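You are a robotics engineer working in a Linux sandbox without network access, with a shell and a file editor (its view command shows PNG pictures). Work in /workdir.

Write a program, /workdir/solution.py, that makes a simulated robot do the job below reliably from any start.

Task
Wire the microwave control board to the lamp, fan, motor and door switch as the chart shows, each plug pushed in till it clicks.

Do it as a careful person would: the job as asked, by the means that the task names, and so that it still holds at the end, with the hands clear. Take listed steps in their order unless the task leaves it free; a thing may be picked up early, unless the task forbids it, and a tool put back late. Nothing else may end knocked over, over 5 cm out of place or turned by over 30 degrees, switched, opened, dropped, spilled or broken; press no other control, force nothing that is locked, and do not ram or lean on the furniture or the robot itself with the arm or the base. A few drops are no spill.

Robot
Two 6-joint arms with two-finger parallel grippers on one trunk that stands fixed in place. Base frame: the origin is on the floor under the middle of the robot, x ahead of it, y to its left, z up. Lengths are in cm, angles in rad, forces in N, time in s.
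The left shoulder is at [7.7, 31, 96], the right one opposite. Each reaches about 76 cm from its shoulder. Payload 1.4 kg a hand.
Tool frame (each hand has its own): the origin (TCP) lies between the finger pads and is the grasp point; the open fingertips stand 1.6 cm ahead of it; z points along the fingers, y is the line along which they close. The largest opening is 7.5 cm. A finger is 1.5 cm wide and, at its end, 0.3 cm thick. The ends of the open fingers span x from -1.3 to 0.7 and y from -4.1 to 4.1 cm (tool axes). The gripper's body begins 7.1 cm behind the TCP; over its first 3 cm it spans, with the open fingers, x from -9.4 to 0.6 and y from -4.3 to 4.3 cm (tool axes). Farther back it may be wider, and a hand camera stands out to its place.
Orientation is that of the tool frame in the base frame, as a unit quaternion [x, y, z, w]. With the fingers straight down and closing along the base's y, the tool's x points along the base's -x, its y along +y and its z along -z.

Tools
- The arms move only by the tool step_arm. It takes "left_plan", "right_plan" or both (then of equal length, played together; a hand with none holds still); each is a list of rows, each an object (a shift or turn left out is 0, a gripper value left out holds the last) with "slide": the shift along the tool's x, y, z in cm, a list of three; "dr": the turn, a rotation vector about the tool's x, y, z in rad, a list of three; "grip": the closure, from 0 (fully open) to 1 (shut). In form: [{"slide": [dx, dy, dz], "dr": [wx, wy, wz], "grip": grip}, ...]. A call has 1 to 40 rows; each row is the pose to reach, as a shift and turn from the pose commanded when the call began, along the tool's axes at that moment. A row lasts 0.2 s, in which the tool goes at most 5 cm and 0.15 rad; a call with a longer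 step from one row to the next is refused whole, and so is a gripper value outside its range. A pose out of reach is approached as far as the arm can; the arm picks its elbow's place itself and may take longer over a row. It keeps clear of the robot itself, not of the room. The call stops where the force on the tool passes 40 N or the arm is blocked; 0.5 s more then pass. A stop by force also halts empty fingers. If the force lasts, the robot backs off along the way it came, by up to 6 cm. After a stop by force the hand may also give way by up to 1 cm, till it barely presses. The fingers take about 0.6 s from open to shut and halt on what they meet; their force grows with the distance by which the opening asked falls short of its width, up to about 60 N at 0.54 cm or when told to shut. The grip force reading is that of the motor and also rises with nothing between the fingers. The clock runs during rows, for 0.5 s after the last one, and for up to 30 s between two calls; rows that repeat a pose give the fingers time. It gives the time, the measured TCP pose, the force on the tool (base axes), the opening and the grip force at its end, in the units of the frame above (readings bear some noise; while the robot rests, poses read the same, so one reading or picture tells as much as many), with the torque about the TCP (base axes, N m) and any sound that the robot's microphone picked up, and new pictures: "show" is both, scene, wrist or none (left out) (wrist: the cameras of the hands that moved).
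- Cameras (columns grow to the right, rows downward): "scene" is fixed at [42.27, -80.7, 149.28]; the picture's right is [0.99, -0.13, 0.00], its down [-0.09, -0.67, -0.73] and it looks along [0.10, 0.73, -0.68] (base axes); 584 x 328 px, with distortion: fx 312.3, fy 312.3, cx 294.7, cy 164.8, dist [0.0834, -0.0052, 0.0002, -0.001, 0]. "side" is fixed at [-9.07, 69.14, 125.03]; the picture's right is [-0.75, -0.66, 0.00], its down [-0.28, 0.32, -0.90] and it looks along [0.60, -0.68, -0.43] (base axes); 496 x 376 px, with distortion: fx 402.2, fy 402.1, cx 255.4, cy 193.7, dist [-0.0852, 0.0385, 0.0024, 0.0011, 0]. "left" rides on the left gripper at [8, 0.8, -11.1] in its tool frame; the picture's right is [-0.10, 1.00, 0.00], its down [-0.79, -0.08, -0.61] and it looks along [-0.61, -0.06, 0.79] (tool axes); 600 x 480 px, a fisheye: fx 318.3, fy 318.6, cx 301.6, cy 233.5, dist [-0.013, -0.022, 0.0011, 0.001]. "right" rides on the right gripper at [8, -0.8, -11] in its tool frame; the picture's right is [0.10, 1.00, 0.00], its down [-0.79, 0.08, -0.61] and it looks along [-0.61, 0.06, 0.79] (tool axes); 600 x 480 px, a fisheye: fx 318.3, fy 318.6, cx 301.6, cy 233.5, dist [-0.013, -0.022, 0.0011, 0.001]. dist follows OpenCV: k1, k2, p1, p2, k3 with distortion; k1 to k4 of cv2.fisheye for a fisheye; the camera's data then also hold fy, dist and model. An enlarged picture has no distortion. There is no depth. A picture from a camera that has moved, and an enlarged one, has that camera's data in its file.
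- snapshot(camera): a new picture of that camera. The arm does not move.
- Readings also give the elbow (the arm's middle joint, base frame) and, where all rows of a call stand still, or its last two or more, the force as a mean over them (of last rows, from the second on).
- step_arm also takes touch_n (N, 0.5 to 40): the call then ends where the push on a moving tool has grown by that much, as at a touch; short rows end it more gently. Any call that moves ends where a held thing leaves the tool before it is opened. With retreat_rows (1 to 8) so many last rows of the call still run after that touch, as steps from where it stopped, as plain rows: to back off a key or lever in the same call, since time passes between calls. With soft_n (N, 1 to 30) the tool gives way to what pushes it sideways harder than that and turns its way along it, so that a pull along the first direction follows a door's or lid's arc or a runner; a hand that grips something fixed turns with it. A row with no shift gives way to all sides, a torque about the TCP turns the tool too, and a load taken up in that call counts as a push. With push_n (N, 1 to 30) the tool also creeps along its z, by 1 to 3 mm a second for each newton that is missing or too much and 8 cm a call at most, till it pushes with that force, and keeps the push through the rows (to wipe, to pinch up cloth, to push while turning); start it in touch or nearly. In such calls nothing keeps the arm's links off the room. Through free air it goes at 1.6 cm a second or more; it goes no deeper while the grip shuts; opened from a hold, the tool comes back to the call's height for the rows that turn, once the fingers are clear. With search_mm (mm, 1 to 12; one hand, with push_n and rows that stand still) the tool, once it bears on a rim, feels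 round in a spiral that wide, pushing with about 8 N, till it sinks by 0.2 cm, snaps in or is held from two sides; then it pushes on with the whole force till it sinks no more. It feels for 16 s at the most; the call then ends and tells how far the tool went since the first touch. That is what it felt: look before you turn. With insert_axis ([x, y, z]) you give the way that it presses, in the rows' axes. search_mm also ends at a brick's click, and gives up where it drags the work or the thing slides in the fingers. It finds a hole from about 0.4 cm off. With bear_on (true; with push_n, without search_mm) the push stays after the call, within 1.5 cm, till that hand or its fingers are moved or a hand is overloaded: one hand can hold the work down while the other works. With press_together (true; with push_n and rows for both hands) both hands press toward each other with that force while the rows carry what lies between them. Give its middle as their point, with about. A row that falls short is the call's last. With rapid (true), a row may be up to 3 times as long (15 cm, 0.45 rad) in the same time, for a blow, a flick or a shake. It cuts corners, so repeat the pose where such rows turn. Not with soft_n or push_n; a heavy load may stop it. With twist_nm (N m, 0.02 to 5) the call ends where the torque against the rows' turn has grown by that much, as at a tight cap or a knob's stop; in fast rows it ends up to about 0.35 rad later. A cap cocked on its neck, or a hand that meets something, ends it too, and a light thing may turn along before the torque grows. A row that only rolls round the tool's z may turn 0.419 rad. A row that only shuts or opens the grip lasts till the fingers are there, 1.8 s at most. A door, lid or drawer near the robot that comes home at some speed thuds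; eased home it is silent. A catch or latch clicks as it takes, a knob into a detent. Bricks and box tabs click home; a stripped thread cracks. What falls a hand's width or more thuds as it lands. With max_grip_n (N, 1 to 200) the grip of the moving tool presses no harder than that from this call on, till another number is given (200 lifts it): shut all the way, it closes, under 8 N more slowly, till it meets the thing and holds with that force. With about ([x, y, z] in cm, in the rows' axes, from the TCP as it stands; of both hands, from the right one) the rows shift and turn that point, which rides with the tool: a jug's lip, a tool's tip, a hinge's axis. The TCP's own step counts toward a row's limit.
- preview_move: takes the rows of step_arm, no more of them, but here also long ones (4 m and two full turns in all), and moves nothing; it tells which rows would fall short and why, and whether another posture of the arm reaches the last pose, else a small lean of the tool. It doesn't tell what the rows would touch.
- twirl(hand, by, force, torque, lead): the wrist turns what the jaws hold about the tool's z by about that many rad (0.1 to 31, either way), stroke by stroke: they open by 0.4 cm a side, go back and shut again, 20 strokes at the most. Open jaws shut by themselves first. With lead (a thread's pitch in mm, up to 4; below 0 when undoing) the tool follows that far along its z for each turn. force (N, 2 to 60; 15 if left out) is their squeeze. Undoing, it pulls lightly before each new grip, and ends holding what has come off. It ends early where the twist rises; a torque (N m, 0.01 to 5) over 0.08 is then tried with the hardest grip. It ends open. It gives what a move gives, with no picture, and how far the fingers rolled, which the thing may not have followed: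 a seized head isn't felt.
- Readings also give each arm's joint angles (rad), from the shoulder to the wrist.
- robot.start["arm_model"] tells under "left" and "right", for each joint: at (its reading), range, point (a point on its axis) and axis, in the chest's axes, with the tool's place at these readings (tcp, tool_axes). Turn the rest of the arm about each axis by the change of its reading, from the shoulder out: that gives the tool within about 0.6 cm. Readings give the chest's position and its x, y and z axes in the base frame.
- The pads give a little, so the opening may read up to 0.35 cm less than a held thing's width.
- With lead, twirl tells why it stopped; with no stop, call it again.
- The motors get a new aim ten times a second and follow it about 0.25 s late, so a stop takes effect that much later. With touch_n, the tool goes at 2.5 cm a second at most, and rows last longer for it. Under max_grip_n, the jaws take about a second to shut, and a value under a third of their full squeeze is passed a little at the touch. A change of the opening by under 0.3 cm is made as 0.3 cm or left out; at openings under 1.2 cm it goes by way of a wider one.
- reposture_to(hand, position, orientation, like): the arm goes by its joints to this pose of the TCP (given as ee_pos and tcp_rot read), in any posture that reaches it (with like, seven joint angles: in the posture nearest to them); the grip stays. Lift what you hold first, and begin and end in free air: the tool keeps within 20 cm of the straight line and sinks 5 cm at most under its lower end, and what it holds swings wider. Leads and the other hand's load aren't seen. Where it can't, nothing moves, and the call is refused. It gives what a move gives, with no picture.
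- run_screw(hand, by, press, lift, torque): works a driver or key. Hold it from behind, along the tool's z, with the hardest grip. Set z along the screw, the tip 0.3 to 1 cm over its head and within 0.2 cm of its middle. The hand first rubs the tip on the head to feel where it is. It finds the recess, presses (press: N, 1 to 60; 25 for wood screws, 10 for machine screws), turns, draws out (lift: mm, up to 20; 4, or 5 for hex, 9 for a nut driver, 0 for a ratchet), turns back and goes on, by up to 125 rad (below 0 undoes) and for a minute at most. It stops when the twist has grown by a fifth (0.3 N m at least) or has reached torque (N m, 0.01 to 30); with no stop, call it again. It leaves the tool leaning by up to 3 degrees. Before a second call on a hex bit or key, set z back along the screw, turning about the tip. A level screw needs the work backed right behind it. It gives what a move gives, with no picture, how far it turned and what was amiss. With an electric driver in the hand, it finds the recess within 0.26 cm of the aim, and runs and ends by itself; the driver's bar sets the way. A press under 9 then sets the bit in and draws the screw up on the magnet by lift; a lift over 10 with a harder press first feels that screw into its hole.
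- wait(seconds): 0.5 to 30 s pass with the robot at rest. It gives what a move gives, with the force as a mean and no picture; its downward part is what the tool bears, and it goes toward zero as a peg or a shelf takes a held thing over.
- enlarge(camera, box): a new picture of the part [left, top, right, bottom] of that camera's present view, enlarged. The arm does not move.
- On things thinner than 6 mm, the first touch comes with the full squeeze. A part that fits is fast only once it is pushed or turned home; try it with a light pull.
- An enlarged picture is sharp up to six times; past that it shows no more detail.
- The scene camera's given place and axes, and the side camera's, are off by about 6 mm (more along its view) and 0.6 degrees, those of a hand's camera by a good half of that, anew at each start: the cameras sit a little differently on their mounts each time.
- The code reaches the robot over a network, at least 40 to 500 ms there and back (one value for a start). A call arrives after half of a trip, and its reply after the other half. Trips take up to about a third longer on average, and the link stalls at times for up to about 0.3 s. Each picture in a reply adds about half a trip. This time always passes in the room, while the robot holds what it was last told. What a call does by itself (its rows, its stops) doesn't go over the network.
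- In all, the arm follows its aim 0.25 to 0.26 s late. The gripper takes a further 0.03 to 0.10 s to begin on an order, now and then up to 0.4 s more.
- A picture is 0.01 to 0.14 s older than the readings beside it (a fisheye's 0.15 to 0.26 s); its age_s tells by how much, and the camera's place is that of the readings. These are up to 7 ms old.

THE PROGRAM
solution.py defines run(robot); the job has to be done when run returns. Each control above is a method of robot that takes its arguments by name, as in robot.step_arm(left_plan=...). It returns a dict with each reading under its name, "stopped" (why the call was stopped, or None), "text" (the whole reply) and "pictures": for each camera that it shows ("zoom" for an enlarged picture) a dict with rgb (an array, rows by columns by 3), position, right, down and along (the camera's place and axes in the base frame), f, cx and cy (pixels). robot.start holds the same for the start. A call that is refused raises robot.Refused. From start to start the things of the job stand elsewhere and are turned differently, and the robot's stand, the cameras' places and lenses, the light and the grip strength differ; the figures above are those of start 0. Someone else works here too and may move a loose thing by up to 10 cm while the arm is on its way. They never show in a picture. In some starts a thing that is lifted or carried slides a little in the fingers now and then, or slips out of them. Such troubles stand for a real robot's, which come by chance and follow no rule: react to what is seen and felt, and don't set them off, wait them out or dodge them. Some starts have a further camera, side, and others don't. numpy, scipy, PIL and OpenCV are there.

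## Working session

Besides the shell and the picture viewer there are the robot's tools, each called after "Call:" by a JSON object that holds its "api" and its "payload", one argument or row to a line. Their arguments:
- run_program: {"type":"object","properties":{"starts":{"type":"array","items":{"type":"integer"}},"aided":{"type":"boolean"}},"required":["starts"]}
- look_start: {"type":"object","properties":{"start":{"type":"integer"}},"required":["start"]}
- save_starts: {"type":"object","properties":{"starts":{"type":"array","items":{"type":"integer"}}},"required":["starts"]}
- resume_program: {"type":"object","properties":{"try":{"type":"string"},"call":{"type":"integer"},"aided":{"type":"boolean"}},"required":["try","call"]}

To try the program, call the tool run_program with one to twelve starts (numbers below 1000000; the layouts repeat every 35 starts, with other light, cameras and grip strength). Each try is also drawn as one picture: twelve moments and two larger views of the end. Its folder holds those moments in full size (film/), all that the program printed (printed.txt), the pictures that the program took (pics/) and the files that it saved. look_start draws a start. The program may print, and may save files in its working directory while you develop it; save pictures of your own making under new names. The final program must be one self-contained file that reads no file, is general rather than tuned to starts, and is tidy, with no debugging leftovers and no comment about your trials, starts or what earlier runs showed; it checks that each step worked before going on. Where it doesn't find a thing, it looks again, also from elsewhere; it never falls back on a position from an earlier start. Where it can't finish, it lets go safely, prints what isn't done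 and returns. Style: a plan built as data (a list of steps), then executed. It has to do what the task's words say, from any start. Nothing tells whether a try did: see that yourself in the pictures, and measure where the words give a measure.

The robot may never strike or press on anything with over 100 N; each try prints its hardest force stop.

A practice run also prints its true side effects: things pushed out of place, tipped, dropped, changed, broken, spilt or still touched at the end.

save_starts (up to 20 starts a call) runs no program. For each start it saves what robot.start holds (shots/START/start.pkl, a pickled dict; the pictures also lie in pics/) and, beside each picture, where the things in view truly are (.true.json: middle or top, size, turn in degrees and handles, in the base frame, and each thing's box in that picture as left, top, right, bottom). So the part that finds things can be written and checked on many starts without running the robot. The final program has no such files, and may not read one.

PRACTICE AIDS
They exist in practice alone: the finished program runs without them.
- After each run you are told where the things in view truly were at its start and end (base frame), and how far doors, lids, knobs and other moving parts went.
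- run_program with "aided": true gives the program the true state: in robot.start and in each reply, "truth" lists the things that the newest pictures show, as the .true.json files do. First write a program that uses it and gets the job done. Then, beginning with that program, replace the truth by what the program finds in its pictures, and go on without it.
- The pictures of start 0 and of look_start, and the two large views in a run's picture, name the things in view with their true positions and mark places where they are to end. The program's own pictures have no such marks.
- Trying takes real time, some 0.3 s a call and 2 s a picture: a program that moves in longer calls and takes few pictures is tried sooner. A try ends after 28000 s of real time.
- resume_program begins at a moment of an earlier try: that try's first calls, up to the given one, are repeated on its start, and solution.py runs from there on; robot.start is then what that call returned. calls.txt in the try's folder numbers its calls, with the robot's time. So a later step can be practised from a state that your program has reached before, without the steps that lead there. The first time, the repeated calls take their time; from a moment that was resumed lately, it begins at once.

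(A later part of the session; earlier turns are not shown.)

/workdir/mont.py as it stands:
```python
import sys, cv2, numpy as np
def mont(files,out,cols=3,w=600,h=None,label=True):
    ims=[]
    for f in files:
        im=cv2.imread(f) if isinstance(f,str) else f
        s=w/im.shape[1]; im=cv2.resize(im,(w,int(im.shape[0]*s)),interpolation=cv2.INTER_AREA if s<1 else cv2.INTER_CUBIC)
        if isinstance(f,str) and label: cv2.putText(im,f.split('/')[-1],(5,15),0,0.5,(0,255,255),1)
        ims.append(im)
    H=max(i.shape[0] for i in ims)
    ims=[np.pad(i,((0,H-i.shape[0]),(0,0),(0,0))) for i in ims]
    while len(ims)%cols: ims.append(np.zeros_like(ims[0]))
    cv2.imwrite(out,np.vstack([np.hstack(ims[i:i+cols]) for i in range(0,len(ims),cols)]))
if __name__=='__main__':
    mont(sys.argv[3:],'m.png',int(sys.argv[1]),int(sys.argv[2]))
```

```bash
cd /workdir && sed -n 430,890p src/c_job.py
```

```text
            self.seek_rig()
            if abs(heading(self.rig) - yaw) < 0.06:
                return
        raise Trouble("the rig can't be swung")

    # -------- choosing

    def suits(self, hand, tool, own=None):
        """Whether the hand reaches this pose and there keeps off the rig and the plugs, but for those by its own."""
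        balls = hand_balls(hand.sign)
        centres, radii = apply(tool, balls[:, :3]), balls[:, 3]
        plugs = [spot for spots in self.spots.values() for spot in spots if own is None or norm(spot - own[:3, 3]) > 4]
        room = cdist(np.r_[self.tails(), np.reshape(plugs, (-1, 3))], centres) - radii
        return (room > 0.7).all() and (RIG.distance(apply(inv(self.rig), centres)) > radii + 0.4).all() and hand.reaches(tool)

    def servers(self, socket):
        """The hands and pitches with which a plug can be put into that socket, the best first."""
        hands = sorted(self.hands.values(), key=lambda hand: -hand.sign * self.mouth(socket)[1, 3])
        servers = [(hand, pitch) for pitch in PITCHES for hand in hands
                   if hand.reaches(self.mouth(socket) @ shift(1) @ hold(pitch))]
        if not servers:
            raise Trouble("the socket is out of reach")
        return servers

    def ways_on(self, plugs, socket):
        """The ways to go on, as (cost, step, plug, hand, pitch): plug it in, move it first (by its upper half, where
        the fingers would catch more) or draw it by its lead."""
        ways, servers = [], self.servers(socket)
        for plug in plugs:
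            far, (crowded, covered) = apart(plug, self.mouth(socket)) / 200, self.crowding(plug)
            if crowded or covered: log('  crowded', flat(plug), covered) #D
            ways.append((2.4 + far, "drag", plug, None, None))
            for hand, pitch in product(self.hands.values(), PITCHES):
                if self.suits(hand, seat(plug) @ hold(pitch), plug):
                    cost = pitch + far + 1.5 * covered - hand.sign * plug[1, 3] / 1000
                    ways.append((cost + 1 + 0.2 * crowded, "lift" if crowded else "move", plug, hand, pitch))
                    if not on_side(plug) and (hand, pitch) in servers:
                        ways.append((cost + 0.8 * crowded, "insert", plug, hand, pitch))
        return ways

    def pinch_for(self, stretches, wanted):
        """Choose where to pinch the lead, about that far along it from a plug, clear of other leads and in the
        camera's view. Gives the hand, the stretch, the tool's pose in its frame and how far along it lies."""
        options = [(abs(along - wanted) + 8 * abs(yaw) + 3 * back + 8 * pitch - 4 * min(room, 2.2) + 30 * (room < 1.3)
                    - 0.2 * abs(stretch[1, 3]) - min(gap(stretch[:3, 3], self.tails()), 8),
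                    stretch, turn(z=yaw + np.pi * back) @ pinch(pitch), along)
                   for stretch, along, room in stretches if 3 < along < 26 and room > 0.8
                   for yaw in np.arange(-0.9, 1, 0.3) for back in (0, 1) for pitch in (0.15, 0.3, *PITCHES)]
        for _, stretch, grasp, along in sorted(options, key=lambda option: option[0]):
            hand = self.hands["left" if stretch[1, 3] > 0 else "right"]
            back = inv(shift(z=1.2) @ stretch @ grasp @ hand.mount)
            sight = apply(back @ stretch, block(both(1), both(1.5), both(0)))
            if not RIG.covers(back @ self.rig, sight).any() and self.suits(hand, shift(z=0.4) @ stretch @ grasp):
                return hand, stretch, grasp, along
        raise Trouble("the lead is out of reach")

    def free_place(self, plug, socket, tail, landings):
        """A clear place on the bench for the plug, with room for that much lead behind it, from which it can be put
        into the socket; and the tool's poses there, by one of the landings (lists of poses against the place).
        A place where it lay before is shunned, since the lead may tip it over there again."""
        others, servers, anchors, options = self.other_leads(), self.servers(socket), self.anchors(), []
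        for x, y, yaw in product(np.arange(36, 62, 2.0), np.arange(-50, 51, 2.0), (0, -0.35, 0.35, -0.8, 0.8, -1.3, 1.3)):
            place = level(x, y, LYING, heading(self.rig) + yaw)
            line = apply(place, np.outer(np.linspace(2, -tail, 6), (1, 0, 0)))
            off_rig = RIG.distance(apply(inv(self.rig), line)).min()
            if line[-1, 0] > 33 and off_rig > 3.5 and all(apart(place, anchor) < 25 for anchor in anchors):
                again = sum(max(0, 6 - apart(place, old) - 6 * abs(heading(place) - heading(old))) for old in self.laid)
                cost = (1.3 * apart(place, plug) + apart(place, self.mouth(socket)) + 12 * abs(yaw) + 3 * again
                        + 60 / (0.5 + min(gap(line[:4], others), 7)) + 2 * max(0, 7 - off_rig)
                        + sum(2 * max(0, 15 - apart(place, anchor)) for anchor in anchors))
                options += [(cost + 25 * i, place, [place @ tool for tool in landing]) for i, landing in enumerate(landings)]
        for _, place, tools in sorted(options, key=lambda option: option[0]):
            if (all(apart(tool, anchor) < LEAD - tail - 7 for tool in tools for anchor in anchors)
                    and all(self.suits(self.hand, tool, plug) for tool in tools[::-1])
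                    and any(self.suits(hand, place @ shift(1.5) @ hold(pitch), plug) for hand, pitch in servers[:3])):
                self.laid.append(place)
                return place, tools
        raise Trouble("there is no free place for the plug")

    def clear_way(self, stretch, grasp, span, lift, rig):
        """Poses that take a pinched stretch up to that height, out past the rig's end and down at a clear place. The
        plugs trail by that span, and are to keep off the other leads and to end near the rig at that pose."""
        hand, others, plugs = self.hand, self.other_leads(), self.ends(self.colour).mean(axis=0)[:2]
        trail = plugs - stretch[:2, 3]
        top = np.r_[plugs - unit(trail) * min(norm(trail), leash(span, lift)), TABLE + lift]
        out = top + rig[:3, 1] * hand.sign * max(0, END + 5 - apply(inv(rig), top)[1] * hand.sign)
        options = []
        for x, y in product(np.arange(34, 59, 2.0), np.arange(20, 57, 2.0) * hand.sign):
            goal = np.array([x, y, TABLE + 0.8])
            stops = [top, out, goal + (out - goal) * (1, 1, 0) * min(1, lift / norm(out[:2] - goal[:2])) + (0, 0, lift - 0.8), goal]
            track = trailed(plugs, np.concatenate([np.linspace(a, b, 6) for a, b in zip(stops, stops[1:])]), span)
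            ahead = track[-1] - goal
            swing = (np.arctan2(ahead[1], ahead[0]) - np.arctan2(trail[1], trail[0]) + np.pi) % (2 * np.pi) - np.pi
            line = np.linspace(goal, track[-1] + 2 * unit(ahead), 12)
            beside = (apply(inv(rig), line)[:, 1] * hand.sign).min() - END
            passing = min(gap(track[norm(track - track[0], axis=1) > 3], others), RIG.distance(apply(inv(self.rig), track)).min())
            cost = (0.6 * norm(track[-1] - rig[:3, 3]) + 8 * np.arctan2(ahead[1], ahead[0]) ** 2 + 5 * (span - norm(ahead))
                    + 90 / (0.5 + min(gap(line, others), 9)) + 4 * max(0, 8 - beside) + 5 * max(0, 4 - passing))
            options.append((cost, [level(*stop, heading(stretch) + share * swing) for stop, share in zip(stops, (0, 0.2, 0.8, 1))], track[-1]))
        for _, way, end in sorted(options, key=lambda option: option[0]):
            if all(self.suits(hand, T @ grasp) for T in way[:1:-1]):
                log('  clear', flat(way[-1]), 'plugs to', end[:2], round(_)) #D
                return way
        raise Trouble("there is no free place for the harness")

    # -------- moving plugs

    def survey(self, side):
        """Look for the harness's loose plugs from one place after another, first where one was last put down, but
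        after a setback from elsewhere. If none is found, end where most of its lead shows."""
        tour, seen = [(name, lookout) for name in (side, other_side(side)) for lookout in LOOKOUTS], []
        if self.laid:
            x, y, _ = self.laid[-1][:3, 3]
            tour.insert(0, (self.hand.side, (min(x - 6, 46), max(y * self.hand.sign, 2), 93, 0, 0.15)))
        tour = tour[self.setbacks % 5:] + tour[:self.setbacks % 5]
        for name, lookout in tour:
            self.use(self.hands[name])
            self.go(*lookout)
            self.see_bench()
            plugs = self.see_plugs()
            if plugs:
                return plugs
            seen.append(len(self.leads[self.colour]))
        name, lookout = tour[np.argmax(seen)]
        self.use(self.hands[name])
        self.go(*lookout)
        self.see_bench()
        return []

    def pick(self, plug, pitch, shallow=False):
        """Come down on a plug by sight and close the fingers on it; if shallow, on its upper half only."""
        hand, frame, grasp = self.hand, seat(plug), shift(z=0.35 * shallow) @ hold(pitch)
        self.pitch = pitch #D
        hand.move(frame @ shift(z=9) @ grasp, width=GAPE - 0.7 * (shallow or abs(frame[2, 1]) > 0.3), free=True)
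        for up, sway in ((4, 0.1), (1.2, 0.05), (0, 0.04), (0, 0.04), (0, 0.04)):
            hand.settle(frame @ shift(z=up) @ grasp, 0.3 if up else 0.12)
            view = hand.zoom(around(plug, 0.2 + 0.4 * up))
            T, merit = self.see_plug(view, plug, sway, (1, 1, 1, 0.05, 0.05, 0.1))
            for spot in thick_spots(view, hand.camera, self.colour, plug[2, 3]) if merit < 0.6 else ():
                if norm(spot - plug[:3, 3]) < 3.5:
                    found = find_plug(view, hand.camera, self.colour, spot, hand.hidden, heading(plug) + np.array([-0.2, 0, 0.2]))
                    T, merit = max((T, merit), found, key=lambda item: item[1])
            if merit < 0.7: dbg(view, [(PLUGS[self.colour], T)], 'plug', hand.hidden) #D
            if merit < 0.45:
                raise Trouble("the plug isn't where it was")
            hand.learn(T, plug[2, 3], 0)
            plug = hand.camera @ T
            swing = norm(rotvec(frame[:3, :3].T @ seat(plug)[:3, :3]))
            frame = seat(plug) if swing < 0.6 else upright(plug) @ inv(upright(frame)) @ frame
            miss = grasp @ inv(hand.pose) @ frame
            log('  down', up, flat(plug), tilt(plug), 'miss', show(miss), round(merit, 2), hand.nudges) #D
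            if not up and (np.abs(miss[:3, 3]) < (0.25, 0.4, 0.17)).all():
                break
        if norm(miss[:3, 3]) > 0.8:
            raise Trouble("the hand doesn't get down to the plug")
        hand.grip(0)
        self.skin = 0
        slope = np.arcsin(frame[:3, 2] @ plug[:3, 0])
        self.held = inv(grasp) @ shift(miss[0, 3], 0, miss[2, 3]) @ turn(y=rotvec(miss[:3, :3])[1] - slope * (abs(slope) > 0.1))
        log('  gripped', hand.width) #D
        if not 1.0 < hand.width < 1.65:
            raise Trouble("the fingers didn't close on the plug")

    def way_round(self, start, end):
        """Poses on the bench that lead from the start closely round the rig's corners to the end."""
        ends = apply(inv(self.rig), [start[:3, 3], end[:3, 3]])[:, :2]
        out = 26.5 * np.sign(max(ends[:, 1], key=abs))
        front, back = (FACE - 4, out), (9, out)

        def cost(corners):
            points = np.array([ends[0], *corners, ends[1]])
            x, y = np.linspace(points[:-1], points[1:], 30).T
            inside = np.min([x - front[0], back[0] - x, abs(out) - np.abs(y)], axis=0).clip(0)
            return norm(np.diff(points, axis=0), axis=1) @ (1 + 20 * inside.mean(axis=1))

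        corners = [self.rig @ shift(*corner) for corner in min([(), (front,), (back,), (back, front)], key=cost)]
        return [level(*T[:2, 3], LYING, heading(T)) for T in (start, *corners, end)]

    def carry(self, goal):
        """Take the held plug round the rig to over a pose. It goes low, which keeps the harness flat, unless there
        are plugs to pass. With its other end in, it goes high, so that the lead sweeps nothing along."""
        hand = self.hand
        start, *way = self.way_round(hand.pose @ self.held, goal)
        ends = sorted(apply(inv(self.rig), [start[:3, 3], goal[:3, 3]])[:, 1])
        second = bool(self.anchors())
        height = HIGH if second or any(ends[0] - 5 < SOCKETS[k] < ends[1] + 5 for k in self.filled) else LOW
        rising = blend(start, way[0], 0.3 if second or len(way) == 1 else 0.6)
        stops = [(start, LOW), *((T, height + 4 * second) for T in (rising, *way)), (goal, max(height, goal[2, 3] + 0.8))]
        hand.move(*(shift(z=z - T[2, 3]) @ T @ inv(self.held) for T, z in stops))

    def let_go(self):
        hand = self.hand
        self.checked.clear()
        hand.relax()
        hand.grip(min(max(2.6, hand.width + 1.2), OPEN))
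        self.held = None
        hand.move(hand.pose @ shift(z=-2), shift(z=4) @ hand.pose @ shift(z=-2), stride=1.5)

    def lay(self, socket):
        """Put the held plug down at a better place, going forward so that its lead comes to lie behind it. One that
        lay on its side is swung down in an arc, to either side by turns, which rolls it over with its lead."""
        hand, stages = self.hand, [[shift(-5, 0, 5), shift(-2, 0, 2), shift(z=0.1)]]
        if hand.width < FLAT:
            sense = (-1) ** len(self.laid)
            stages = [[shift(0, 8 * s, 12) @ turn(y=0.4),
                       *(shift(0, 8 * s * (1 - np.sin(a)), 0.8 + 8 * np.cos(a)) @ turn(x=s * min(a, 1.08)) for a in (0, 0.5, 1, np.pi / 2))]
                      for s in (sense, -sense)]
        place, (first, *way, down) = self.free_place(hand.pose @ self.held, socket, 3,
                                                     [[T @ inv(self.held) for T in stage] for stage in stages])
        log('  lay', flat(place), tilt(down @ self.held)[0]) #D
        self.carry(first @ self.held)
        hand.move(*way, down, stride=2.0)
        hand.settle(down, 0.25)
        self.let_go()
        self.setbacks = 0

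    def pinch_lead(self, stretch, grasp):
        """Come down on a stretch of the lead by sight and close the fingers on it. Gives where it was."""
        hand = self.hand
        hand.move(shift(z=9) @ stretch @ grasp, width=2.4, free=True)
        for up in (3.5, 1.2):
            hand.settle(shift(z=up) @ stretch @ grasp, 0.25)
            seen = [T for T in thin_stretches(self.places_of(hand.zoom(around(stretch, 1)), self.colour, stretch[2, 3]))
                    if apart(T, stretch) < 2.5 and abs(T[:3, 0] @ stretch[:3, 0]) > 0.7]
            if not seen:
                raise Trouble("the lead isn't where it was")
            nearest = min(seen, key=lambda T: apart(T, stretch))
            stretch = level(*(nearest @ shift((inv(nearest) @ stretch)[0, 3]))[:3, 3], heading(stretch))
            log('  lead', up, flat(stretch)) #D
        for up in (0.1, -0.35, -0.75, -1.1):
            hand.move(shift(z=up) @ stretch @ grasp, stride=0.7)
            if hand.force[2] > 6:
                break
        hand.grip(0)
        log('  pinched', up, hand.width, show(inv(stretch @ grasp) @ hand.pose)[:3], hand.force); hand.look() #D
        if hand.width > 0.6:
            raise Trouble("the fingers caught more than the lead")
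        return stretch

    def drag(self, plug, socket):
        """Pinch the lead near a plug that can't be picked up, and draw the plug to a better place."""
        hand, stretch, grasp, along = self.pinch_for(self.stretches_from([plug[:3, 3]]), 6)
        self.use(hand)
        goal, _ = self.free_place(plug, socket, along, [[shift(-along) @ grasp]])
        log('  drag', hand.side, flat(stretch), show(grasp @ inv(pinch(0)))[3:], 'to', flat(goal), round(along, 1)) #D
        stretch = self.pinch_lead(stretch, grasp)
        way = [shift(z=2.2) @ T for T in self.way_round(stretch, goal @ shift(4 - along))] + [goal @ shift(-along, 0, 0.4)]
        hand.move(*(T @ grasp for T in way), stride=1.5)
        log('  dragged', hand.width, show(inv(way[-1] @ grasp) @ hand.pose)[:3], hand.force); hand.look() #D
        self.let_go()

    def hoist(self, rig, lift):
        """Pinch the lead far from its plugs, lift it that high, or off the rig, and lay it down clear of the rig at
        that pose."""
        draped = self.draped(self.colour)
        hand, stretch, grasp, along = self.pinch_for(draped or self.stretches_from(self.ends(self.colour)), LEAD / 2)
        lift = 14 if draped else lift
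        self.use(hand)
        log('  hoist', self.colour, flat(stretch), show(grasp @ inv(pinch(0)))[3:], round(along, 1), lift) #D
        way = self.clear_way(stretch, grasp, LEAD / 2 - 1.3, lift, rig)
        stretch = self.pinch_lead(stretch, grasp)
        hand.move(*(T @ grasp for T in (shift(z=lift / 2.5) @ stretch, *way)), stride=1.5)
        log('  landed', hand.width, show(inv(way[-1] @ grasp) @ hand.pose)[:3], hand.force) #D
        self.let_go()

    def swing(self, yaw):
        """Lift the rig's near end by its last socket, and swing it about the far end to that heading."""
        hand = self.hand
        handle, foot = shift(FACE + 2.05, hand.sign * SOCKETS[0], 2.8), shift(3, -hand.sign * END)

        def turned(share, lift=0.0):
            """The rig's pose after that share of the way, with its near end lifted by that angle."""
            return self.rig @ foot @ turn(z=share * (yaw - heading(self.rig))) @ turn(x=hand.sign * lift) @ inv(foot)

        pitch = next((p for p in PITCHES if all(hand.reaches(turned(k) @ handle @ hold(p)) for k in (0, 1))), PITCHES[0])
        hand.move(shift(z=9) @ self.rig @ handle @ hold(pitch), width=4.5, free=True)
        for up in (3.5, 0):
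            if not self.see_rig():
                raise Trouble("the rig is out of sight")
            hand.settle(shift(z=up) @ self.rig @ handle @ hold(pitch), 0.25)
        hand.grip(0)
        log('  swing', np.degrees([heading(self.rig), yaw]), pitch, hand.width, hand.force) #D
        if not 2.0 < hand.width < 2.6:
            raise Trouble("the fingers didn't close on the socket")
        grasp = inv(self.rig) @ hand.pose
        try:
            hand.haul([turned(share, 0.045) @ grasp for share in np.linspace(0, 1, 5)] + [turned(1) @ grasp])
        finally:
            self.rig = min((turned(share) for share in np.linspace(0, 1, 21)), key=lambda T: apart(T @ grasp, hand.pose))
            hand.relax()
            self.let_go()

    # -------- plugging in

    def press_home(self, socket):
        """Push the plug in by short, ever firmer pulses, keeping it square, till it clicks. Bearing down keeps the
        rig from sliding. Tells whether the nose stands in the hole."""
        hand, clicks, lean = self.hand, self.hand.clicks, np.zeros(3)
        for forward in PULSES:
            depth, aside, up, *slant = self.nose(socket)
            lean = np.clip(lean - 0.5 * np.array(slant), -0.06, 0.06)
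            square = self.mouth(socket) @ shift(TIP + depth) @ turn(*lean) @ shift(-TIP)
            force = forward * self.rig[:3, :3] @ (1, -aside, -0.35 - abs(SOCKETS[socket]) / 70 - up)
            hand.push(hand.nearest(square @ inv(self.held), hand.q), [0.6 * force, force, force, 0.6 * force, 6 * self.rig[:3, 0]])
            log('  pulse', forward, np.degrees(lean).round(1), heard(hand.reply), show(twist(self.nose(socket)))) #D
            if hand.clicks > clicks:
                self.clicked.add(socket)
                return True
            if abs(self.nose(socket)[2]) > 1.2:
                self.see_nose(socket)
                return False
            depth, aside, up = self.see_nose(socket, 2)[:3]
            if not -0.2 < depth < HOME + 0.35 or abs(aside) > 0.25 or abs(up) > 0.4:
                return False
        return True

    def insert(self, socket, pitch):
        """Bring the held plug to the socket, set it on till it is seen to stand in the hole, and push it home."""
        hand, offset = self.hand, np.zeros(2)
        hand.move(shift(z=2) @ hand.pose)
        self.see_held(hand.zoom(around(hand.pose @ self.held)))
        log('  held', show(hold(pitch) @ self.held), hand.width, self.merit) #D
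        self.carry(self.mouth(socket) @ shift(-4.5))
        for short in (1.3, 0.5):
            self.see_nose(socket)
            slid = untwist(hold(pitch) @ self.held)
            if slid[0] < -0.45 or norm(slid[:3]) > 0.8 or abs(slid[4]) > 0.25:
                raise Trouble("the plug has slid in the fingers")
            hand.settle(self.mouth(socket) @ shift(-short) @ inv(self.held), 0.2 * short, self.rig[:3, 0])
        self.see_nose(socket)
        self.tried.add(socket)
        for _ in range(8):
            axis = self.rig[:3, 0]
            hand.settle(self.mouth(socket) @ shift(-0.2, *offset) @ inv(self.held), 0.07, axis)
            log(' peck', offset, hand.nudges, self.nose(socket)[:3]) #D
            if norm(self.nose(socket)[1:3] - offset) > 0.6:
                raise Trouble("the plug can't be brought before the hole")
            hand.push(hand.q, [force * axis for force in (1, 1, 2, 2, 4, 4)])
            miss = self.see_nose(socket, 0)[1:3] - (0, 0.04)
            if norm(miss) < 0.27 and self.press_home(socket):
                return self.let_go()
            hand.push(hand.q, [2 * axis, 0 * axis])
            hand.move(*(self.mouth(socket) @ shift(-0.7, *at) @ inv(self.held) for at in (self.nose(socket)[1:3], offset)), stride=0.5)
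            offset = np.clip(offset - 0.5 * miss, -0.3, 0.3)
        raise Trouble("the plug doesn't find the hole")

    def push_again(self, socket, depth):
        """Take a fresh hold of a plug that stands half in, and push it home."""
        hand, pitch = self.servers(socket)[0]
        if hand is not self.hand:
            self.use(hand)
            depth = self.inspect(socket) or depth
        self.pick(self.mouth(socket) @ shift(depth), pitch)
        try:
            self.see_nose(socket)
            self.press_home(socket)
        finally:
            self.let_go()

    def inspect(self, socket):
        """Look how deep a plug of the harness stands in the socket, if need be from several sides."""
        x, y, _ = self.mouth(socket)[:3, 3]
        if not self.hand.reaches(facing(x - 6, y, 86, 0, 0.3)):
            self.use(self.servers(socket)[0][0])
        self.filled[socket], depth = self.colour, np.nan
        for back, aside, z in ((6, 0, 86), (3, 4, 88), (8, -4, 85), (0, 0, 90)):
            self.go(x - back, y * self.hand.sign + aside, z, 0, 0.3)
            if self.see_rig():
                depth = self.see_socket(socket)
                if depth is None:
                    del self.filled[socket]
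                    self.clicked.discard(socket)
                if depth is None or not np.isnan(depth):
                    return depth
        if socket not in self.clicked:
            raise Trouble("the socket can't be seen well")
        return HOME

    def stray_end(self):
        """Where the lead is last seen on its way to a plug that isn't on the open bench."""
        lead = self.leads[self.colour]
        anchors = [anchor[:3, 3] for anchor in self.anchors()]
        traces = [trace(lead, [start]) for start in anchors or lead[np.argsort(lead[:, 0])][::12]]
        along = max(traces, key=lambda along: (along < LEAD).sum(), default=np.zeros(0))
        if (along < LEAD).sum() < 10:
            raise Trouble("the harness is not in sight")
        return level(*lead[np.where(along < LEAD, along, 0).argmax()])

    def fetch(self, socket, side, failed):
        """Find the harness's loose plugs and take the best way on, shunning those that failed on them before."""
        def cost(way):
            alike = [old for old in failed if old[1] == way[1] and apart(old[2], way[2]) < 1.5]
            return way[0] + sum(0.45 + 0.2 * (old[3:] == way[3:]) for old in alike)

        plugs = self.survey(side)
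        if not plugs:
            return self.drag(self.stray_end(), socket)
        way = min(self.ways_on(plugs, socket), key=cost)
        _, step, plug, hand, pitch = way
        log(' take', step, hand and hand.side, flat(plug), tilt(plug), pitch) #D
        failed.append(way)
        if step == "drag":
            return self.drag(plug, socket)
        self.use(hand)
        self.pick(plug, pitch, step == "lift")
        if step == "insert" and hand.width > FLAT:
            return self.insert(socket, pitch)
        self.lay(socket)

    def put_back(self, socket):
        """Draw a plug that is still held in the air back from the rig and lay it on the bench."""
        hand = self.hand
        if self.held is not None and hand.width > 0.9 and (hand.pose @ self.held)[2, 3] > LYING + 1:
            hand.move(hand.pose @ self.held @ shift(-4) @ inv(self.held), stride=1.5)
            self.lay(socket)

    def drop_off(self):
        """Lower what the hand still holds to the bench, open the fingers and raise them."""
        hand = self.hand
        if hand.width < 1.75 and hand.pose[2, 3] > TABLE + 4 and RIG.distance(apply(inv(self.rig), hand.pose[:3, 3:].T)) > 3:
            hand.move(shift(z=TABLE + 2.5 - hand.pose[2, 3]) @ hand.pose, stride=1.5)
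        if hand.pose[2, 3] < 84 or hand.width < 2:
            self.let_go()

    def attempt(self, step, *arguments, socket=None):
        """Run a step and give its result. If it fails, say so and leave the hand empty and free."""
        try:
            result, self.setbacks = step(*arguments), 0
            return result
        except self.faults as fault:
            self.setbacks += 1
            if not isinstance(fault, Trouble): log(traceback.format_exc()) #D
            print(f"{self.colour} harness: {fault}")
        for remedy in (lambda: self.put_back(socket), self.drop_off):
            try:
                remedy()
            except self.faults as fault:
                print("while letting go:", fault)
        self.held = None

    def advance(self, socket, side, failed):
        """Do the next thing that the socket needs. Tells whether its plug was seen to be home."""
        depth = self.inspect(socket) if socket in self.tried else None
        if depth is None:
            self.tried.discard(socket)
            self.fetch(socket, side, failed)
        elif depth < HOME - (0.3 if socket in self.clicked else 0.1):
            self.push_again(socket, depth)
        else:
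            return True
        return False

    def connect(self, colour, socket, side):
        """See to it that a plug of that colour is home in that socket."""
        self.colour, self.laid, self.setbacks, failed = colour, [], 0, []
        if socket not in self.checked:
            if not any(self.attempt(self.advance, socket, side, failed, socket=socket) for _ in range(12)):
                raise Trouble(f"the {colour} plug is not home in socket {socket + 1} from the left")
            self.checked.add(socket)
```

```bash
cd /workdir && cat lg.sh dbg.py build.sh pv.py; ls runs | tail -15; ls runs/035_start119 | head -30
```

```text
#!/bin/bash
# lg.sh RUN : short log (one line per connect with events)
for d in /workdir/runs/$1*; do echo "## $(basename $d): pecks $(grep -c ' peck' $d/log.txt) pulses $(grep -c ' pulse' $d/log.txt) snaps $(grep ' pulse.*snap' $d/log.txt | awk '{printf $3" "}')"
grep '====\|!!\|\*\*\| take \| hoist \| drag \| swing \| clear \|END\|no rig\|Error\|  lay\|empty' $d/log.txt | sed -E "s/'colour': //;s/'socket': //;s/, 'side'.*//;s/connect \{//;s/ +/ /g;s/\[ /[/g;s/ \]/]/g;s/\. / /g;s/\.\]/]/g;s/'//g; s/(take [a-zN]+ [a-zA-Z]+) \[([-0-9]+)[.0-9]* ([-0-9]+)[.0-9]* ([-0-9]+)[.0-9]*\] \[([-0-9]+)[.0-9]* ([-0-9]+)[.0-9]*\]/\1(\2,\3,\4;\5,\6)/;s/take //;s/ plug:/:/;s/END.*\} /END /" | cut -c1-110 | awk '/====/{if(l!~/====[^|]*$/ && l!~/====[^|]*\| *[0-9]+ insert[^|]*$/)print l; l=$0; next}{l=l" |"$0}END{print l}' | sed 's/==== //'; done


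# ================= debug harness
import pickle, time, os, builtins, traceback
np.set_printoptions(suppress=True, precision=2, linewidth=200, legacy='1.25')
LOG = open('log.txt', 'w'); CALLS = [0]; ROBOT = [None]
def log(*a): LOG.write(f'{CALLS[0]:4d} ' + ' '.join(map(str, a)) + '\n'); LOG.flush()
TROUBLES = [0, 6]; MAXCALLS = [900]
class Abort(Exception): pass
def print(*a):
    log('!!', *a); TROUBLES[0] += 1
    if TROUBLES[0] > TROUBLES[1]: raise Abort
def show(T): return np.r_[T[:3, 3], np.degrees(rotvec(T[:3, :3])).round(1)]
def flat(T): return np.r_[T[:2, 3], np.degrees(heading(T)).round(1)]
def tilt(T): return np.degrees([(np.arctan2(T[2, 1], T[2, 2]) + np.pi / 2) % np.pi - np.pi / 2, -np.arcsin(T[2, 0])]).round()
def heard(r): return ' '.join(l for l in r['text'].splitlines() if l.startswith('heard'))
def dbg(view, items, tag, hidden=None):
    im = view.rgb[:, :, ::-1].copy()
    for k, (model, T) in enumerate(items):
        for u in view.project(apply(T, model.outline(T, hidden if k == 0 else None, view)[0])):
            cv2.circle(im, tuple(np.round(u).astype(int)), 1, (255, 0, 255) if k == 0 else (255, 255, 0), -1)
    cv2.imwrite(f'd{CALLS[0]:03d}_{tag}.jpg', im)
def truth(job, socket):
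    t = ROBOT[0].last.get('truth')
    if not t: return ''
    t = t['things'] if isinstance(t, dict) else t
    rig = [e for e in t if 'rig' in e['name']]
    if not rig: return ''
    R = level(*rig[0]['centre'][:2], 74, np.radians(rig[0]['yaw'] + 90))
    pl = [apply(inv(R), e['centre']) - [FACE - TIP, SOCKETS[socket], HOLE] for e in t if e['name'] == job.colour + ' harness plug']
    return f"TRUE {min(pl, key=norm) if pl else ''}"
class Spy:
    time = 0
    def __init__(s, robot): s.robot, s.start, s.Refused, s.last = robot, robot.start, robot.Refused, robot.start
    def __getattr__(s, name):
        def call(**kw):
            if CALLS[0] > MAXCALLS[0] or os.path.exists('/workdir/STOP'): raise Abort
            s.last = r = getattr(s.robot, name)(**kw); CALLS[0] += 1; s.time = r.get('time_s', s.time)
            if r.get('stopped') or (heard(r) and 'snap' not in heard(r)): log('** ', name, r.get('stopped'), heard(r))
            if name in ('snapshot', 'enlarge') and JOB[0] is not None:
                j = JOB[0]; h = j.hand
                SHOTS[CALLS[0]] = dict(side=h.side, camera=h.camera, mount=h.mount.copy(), width=h.width, rig=j.rig, held=j.held, filled=dict(j.filled), colour=j.colour, grey=getattr(h, 'view', None) and h.view.grey)
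            return r
        return call
JOB = [None]; SHOTS = {}
def save(job, tag):
    robot = job.hands['left'].robot
    state = {k: v for k, v in job.__dict__.items() if k not in ('hands', 'hand', 'robot', 'faults')}
    hands = {s: {k: v for k, v in h.__dict__.items() if k not in ('robot', 'reply', 'view')} for s, h in job.hands.items()}
    pickle.dump((state, hands, job.hand and job.hand.side), open(f'state_{CALLS[0]:03d}_{tag}.pkl', 'wb'))
def restore(robot, path):
    state, hands, side = pickle.load(open(path, 'rb'))
    job = Wiring.__new__(Wiring); job.__dict__.update(state); job.hands = {}
    for s, d in hands.items():
        h = job.hands[s] = Hand.__new__(Hand); h.__dict__.update(d); h.robot = robot
    job.hand = job.hands.get(side); job.robot = robot; job.faults = (Trouble, robot.Refused, ValueError, IndexError); JOB[0] = job
    for h in job.hands.values(): h.look()
    return job
_connect, _init = Wiring.connect, Wiring.__init__
def connect(self, *a, **k):
    log('==== connect', a or k, round(ROBOT[0].time), 'cpu', round(time.process_time()), time.strftime('%H:%M:%S')); save(self, 'connect')
    try: return _connect(self, *a, **k)
    finally: pickle.dump(SHOTS, open('shots.pkl', 'wb'))
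def init(self, robot): _init(self, robot); JOB[0] = self
Wiring.connect, Wiring.__init__ = connect, init
_run = run
def run(robot):
    ROBOT[0] = Spy(robot)
    try: (globals().get('experiment') or _run)(ROBOT[0])
    except Abort: builtins.print('aborted')
    except Exception: log(traceback.format_exc()); raise
    finally:
        pickle.dump(SHOTS, open('shots.pkl', 'wb'))
        log('END', JOB[0] and JOB[0].filled, round(ROBOT[0].time), 'cpu', round(time.process_time()), time.strftime('%H:%M:%S'))
        builtins.print('in', JOB[0] and len(JOB[0].filled), 'calls', CALLS[0], 'troubles', TROUBLES[0])
#!/bin/bash
# build.sh            -> a b c d + dbg.py
# build.sh final      -> without debug lines
# build.sh FILE       -> a b c d + dbg.py + FILE (defines experiment(robot))
cd /workdir
if [ "$1" = final ]; then cat src/[a-d]_*.py | grep -v '#D$' > solution.py
else cat src/[a-d]_*.py dbg.py $1 > solution.py; fi
python3 -c "import ast;ast.parse(open('/workdir/solution.py').read())" && wc -l solution.py
# pv.py RUNDIR COLS W call... : montage of the program's pictures nearest (at or before) these calls; fN = film frame N; dN = debug jpg
exec(open('off.py').read())
from mont import mont
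r='/workdir/runs/'+sys.argv[1]; keys=sorted(shots(r)); ims=[]
for a in sys.argv[4:]:
    if a[0]=='f': im=cv2.imread(sorted(glob.glob(r+'/film/*.png'))[int(a[1:])])
    elif a[0]=='d': im=cv2.imread(sorted(glob.glob(f'{r}/d{int(a[1:]):03d}_*.jpg'))[-1])
    else:
        a=max(k for k in keys if k<=int(a)); im=pic(r,a).rgb[:,:,::-1].copy()
    cv2.putText(im,str(a),(5,22),0,0.8,(0,255,255),2); ims.append(im)
mont(ims,'m.png',int(sys.argv[2]),int(sys.argv[3]))
034_start30
034_start32
034_start7
035_start108
035_start112
035_start118
035_start119
035_start127
035_start128
035_start129
035_start130
035_start132
035_start137
035_start138
035_start139
calls.txt
d172_sock.jpg
d177_sock.jpg
d182_sock.jpg
d190_sock.jpg
d197_seat.jpg
d219_sock.jpg
d225_sock.jpg
d233_sock.jpg
d241_sock.jpg
d243_sock.jpg
d250_seat.jpg
d275_sock.jpg
d278_sock.jpg
d285_sock.jpg
d291_sock.jpg
d293_sock.jpg
d300_seat.jpg
d323_sock.jpg
d329_sock.jpg
d336_sock.jpg
d343_sock.jpg
d353_sock.jpg
d355_sock.jpg
d357_sock.jpg
d414_sock.jpg
d417_sock.jpg
d420_sock.jpg
d423_sock.jpg
d425_sock.jpg
```

```bash
cd /workdir && grep -n -E "rig \[|swing|haul|hoist|found|take|socket|harness:|not done" runs/035_start119/log.txt | cut -c1-170 | awk 'NR<75'
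```

```text
2:   5   rig [55.17  2.05  6.1 ] 0.0 0.83 [-1.36 -0.43] 0.01
3:   7   rig [55.75  1.86  5.9 ] 0.71 0.71 [-0.63 -1.23] 0.1
5:   8   hoist red [ 34.54 -31.98  89.1 ] [-0.  -8.6 -0. ] 18.4 10
11:  23   rig [55.74  1.76  5.7 ] 0.7 0.7 [-0.36 -1.11] 0.12
13:  24   hoist red [ 34.49 -34.67 -60.3 ] [-0.  -8.6 -0. ] 18.4 10
19:  39   rig [55.44  2.04  6.1 ] 0.71 0.71 [-0.56 -1.  ] 0.16
20:  39   found {'green': ('right', 12.607153858983104), 'red': ('right', 27.644644030733218)} False
22:  45   rig [55.25  2.37  6.8 ] 0.68 0.68 [ 2.21 -2.3 ] 0.35
23:  47   rig [56.1   2.05  7.2 ] 0.52 0.52 [ 2.31 -3.15] 0.52
24:  50   rig [55.26  2.13  7.1 ] 0.68 0.68 [ 1.76 -2.55] 0.42
25:  52   rig [55.17  2.16  6.9 ] 0.76 0.76 [ 1.87 -2.68] 0.45
26:  54   swing [ 6.93 23.82] 0.44 2.4 [-0.82  0.96  2.35]
27:  55   haul [0. 0. 0.] [ 1.6  1.5 -2. ] [ 0.5  -0.03  1.84] [-1.3  1.9 -8.3] 2.4
28:  56   haul [ 0.45 -0.03  1.65] [ 1.   3.9 -3. ] [1.18 0.25 1.36] [ -1.3   0.8 -12.9] 2.4
29:  57   haul [1.51 0.2  2.88] [ 0.4  5.2 -2.5] [0.84 0.16 0.15] [ -4.1  -1.6 -13.1] 2.4
30:  58   haul [2.26 0.34 3.01] [ 0.1  5.5 -1.9] [ 0.39  0.01 -0.18] [ -5.9   0.4 -10.9] 2.4
31:  59   haul [2.61 0.35 2.85] [ 1.2  6.9 -1. ] [-0.72 -0.28  0.92] [  4.1   1.  -12.6] 2.4
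32:  60   haul [1.96 0.1  3.68] [ 0.5  6.3 -1.2] [-0.3  -0.04  0.23] [  6.1  -0.5 -13.7] 2.4
33:  61   haul [1.68 0.06 3.88] [ 0.1  5.6 -1.4] [-0.1   0.16 -0.22] [  5.8  -2.2 -14.3] 2.38
34:  62   haul [1.6  0.2  3.68] [-0.1  5.1 -1. ] [-0.42  0.01 -0.42] [  6.6  -3.1 -14.6] 2.38
35:  63   haul [1.21 0.21 3.3 ] [-0.3  4.3 -1.2] [-0.29  0.08 -0.43] [  6.4  -2.6 -14.9] 2.38
36:  70   rig [48.97 -0.62 24.8 ] 0.57 0.57 [ 2.87 -2.48] 0.59
37:  72   rig [49.2  -1.39 25.5 ] 0.8 0.8 [ 2.05 -1.8 ] 0.67
38:  72   hoist yellow [ 53.12  18.22 -61.4 ] [-0.  -8.6 -0. ] 18.6 10
44:  89   rig [49.17 -1.31 25.5 ] 0.81 0.81 [ 1.8  -1.79] 0.73
45:  89   hoist yellow [34.37 30.82 60.8 ] [-0.  -8.6 -0. ] 18.4 10
51: 103   rig [49.12 -1.37 25.4 ] 0.79 0.79 [ 2.05 -1.65] 0.77
52: 103   found {'green': ('right', 12.607153858983104), 'red': ('right', 27.644644030733218), 'yellow': ('left', 59.52102901582235), 'blue': ('left', 17.80128737926133)}
53: 105   rig [48.92 -0.55 25.  ] 0.69 0.69 [ 2.23 -2.13] 0.55
54: 107   rig [49.04 -0.37 25.3 ] 0.74 0.74 [ 2.11 -2.18] 0.62
55: 109   swing [25.35  7.2 ] 0.44 2.38 [-0.72  0.12  3.6 ]
56: 110   haul [0. 0. 0.] [ 1.4  1.7 -1.6] [0.6  0.23 1.52] [ -1.5   1.9 -10.9] 2.4
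57: 111   haul [0.54 0.2  1.37] [ 0.4  2.6 -1.7] [0.51 0.14 0.96] [ -1.1   1.  -12.2] 2.4
58: 112   haul [0.99 0.32 2.23] [-0.2  3.3 -1.4] [0.36 0.1  0.47] [ -1.5   0.2 -13.3] 2.4
59: 113   haul [1.32 0.41 2.65] [-0.1  3.  -1.2] [ 0.35  0.18 -0.41] [ -0.3  -2.2 -14.1] 2.38
61: 119 !! None harness: the load doesn't follow
62: 121   rig [50.92  0.62 18.7 ] 0.62 0.62 [ 2.66 -2.22] 0.5
63: 123   rig [51.15  0.87 19.4 ] 0.65 0.65 [ 2.06 -2.35] 0.54
64: 125   rig [51.06  0.81 19.3 ] 0.73 0.73 [ 1.98 -2.08] 0.62
65: 130   swing [19.29  7.2 ] 0.44 2.43 [-0.59  2.38  3.61]
66: 131   haul [0. 0. 0.] [ 1.3  2.3 -2.9] [0.74 0.21 1.6 ] [-3.4  3.3 -9.5] 2.43
67: 132   haul [0.67 0.19 1.44] [ 0.5  3.4 -2.6] [0.69 0.26 0.94] [ -2.2   1.8 -12.2] 2.43
68: 133   haul [1.3  0.42 2.28] [ 0.   3.9 -2.3] [0.34 0.02 0.41] [ -2.6   0.2 -11.6] 2.43
69: 134   haul [1.61 0.43 2.65] [ 0.5  4.  -2.1] [ 0.47  0.13 -0.51] [ -3.7   1.1 -11.4] 2.4
70: 135   haul [2.03 0.55 2.19] [ 1.1  5.  -2.3] [ 0.35  0.   -0.07] [ -5.5   1.6 -11. ] 2.4
71: 136   haul [2.34 0.55 2.13] [ 1.1  5.4 -2.3] [ 0.3  -0.06  0.31] [-5.7  1.3 -9.4] 2.4
72: 137   haul [2.61 0.5  2.41] [ 1.1  5.7 -2. ] [ 0.2  -0.05  0.32] [ -5.7   1.5 -11. ] 2.4
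73: 144   rig [55.28  2.12  6.9 ] 0.72 0.72 [ 1.25 -2.72] -0.3
74: 147   rig [55.7   1.47  5.8 ] 0.72 0.72 [-1.46 -1.48] 0.28
76: 147 ==== connect {'colour': 'green', 'socket': 7, 'side': 'right'} 298 cpu 8 18:18:25
77: 149   rig [55.59  1.83  6.  ] 0.79 0.79 [-2.04 -1.24] 0.64
80: 151  take insert right [ 58.26 -24.87   7.3 ] [-3.  1.] 0.44
86: 171   rig [55.17  1.98  5.7 ] 0.86 0.86 [-2.2  -0.52] 0.01
88: 176   rig [55.1   1.94  6.  ] 0.85 0.85 [-2.52 -1.29] 0.21
90: 181   rig [55.27  1.93  6.  ] 0.84 0.84 [-2.38 -1.19] 0.2
95: 196   rig [55.2   1.92  6.  ] 0.88 0.88 [-2.29 -0.45] 0.07
96: 197   socket 7 0.83 -0.01 painted 1.0 merit 0.82 0.88 TRUE [ 0.84 -0.03  0.04]
97: 197 ==== connect {'colour': 'green', 'socket': 5, 'side': 'right'} 368 cpu 11 18:19:36
98: 199   rig [55.72  1.53  5.9 ] 0.8 0.8 [-2.09 -1.24] 0.6
100: 200  take insert right [ 58.54 -29.95   8.3 ] [-2.  1.] 0.44
106: 218   rig [55.09  2.    5.8 ] 0.85 0.85 [-2.73 -0.39] -0.31
108: 224   rig [55.07  1.9   5.6 ] 0.87 0.87 [-2.53 -0.2 ] -0.3
110: 232   rig [55.   2.   5.7] 0.88 0.88 [-2.69 -0.16] -0.29
117: 249   rig [55.61  2.04  4.8 ] 0.86 0.86 [-2.86 -0.22] -0.51
118: 250   socket 5 0.77 -0.0 painted 1.0 merit 0.8 0.84 TRUE [ 0.69 -0.04  0.34]
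119: 252   rig [56.45  1.36  4.6 ] 0.68 0.68 [-1.8  -1.71] 0.27
121: 252 ==== connect {'colour': 'red', 'socket': 6, 'side': 'right'} 450 cpu 13 18:21:08
122: 254   rig [56.2   1.86  4.9 ] 0.78 0.78 [-1.9  -1.39] 0.7
125: 256  take insert right [ 42.15 -38.22  68.2 ] [-0.  0.] 0.44
131: 274   rig [55.65  2.08  4.8 ] 0.83 0.83 [-2.49 -0.3 ] -0.04
133: 277   rig [55.66  2.06  4.7 ] 0.85 0.85 [-2.61 -0.13] -0.0
135: 284   rig [55.66  2.14  4.7 ] 0.86 0.86 [-2.57 -0.11] -0.03
142: 299   rig [55.77  2.11  4.5 ] 0.83 0.83 [-2.62 -0.26] -0.19
143: 300   socket 6 0.82 -0.01 painted 1.0 merit 0.8 0.84 TRUE [0.76 0.02 0.24]
```

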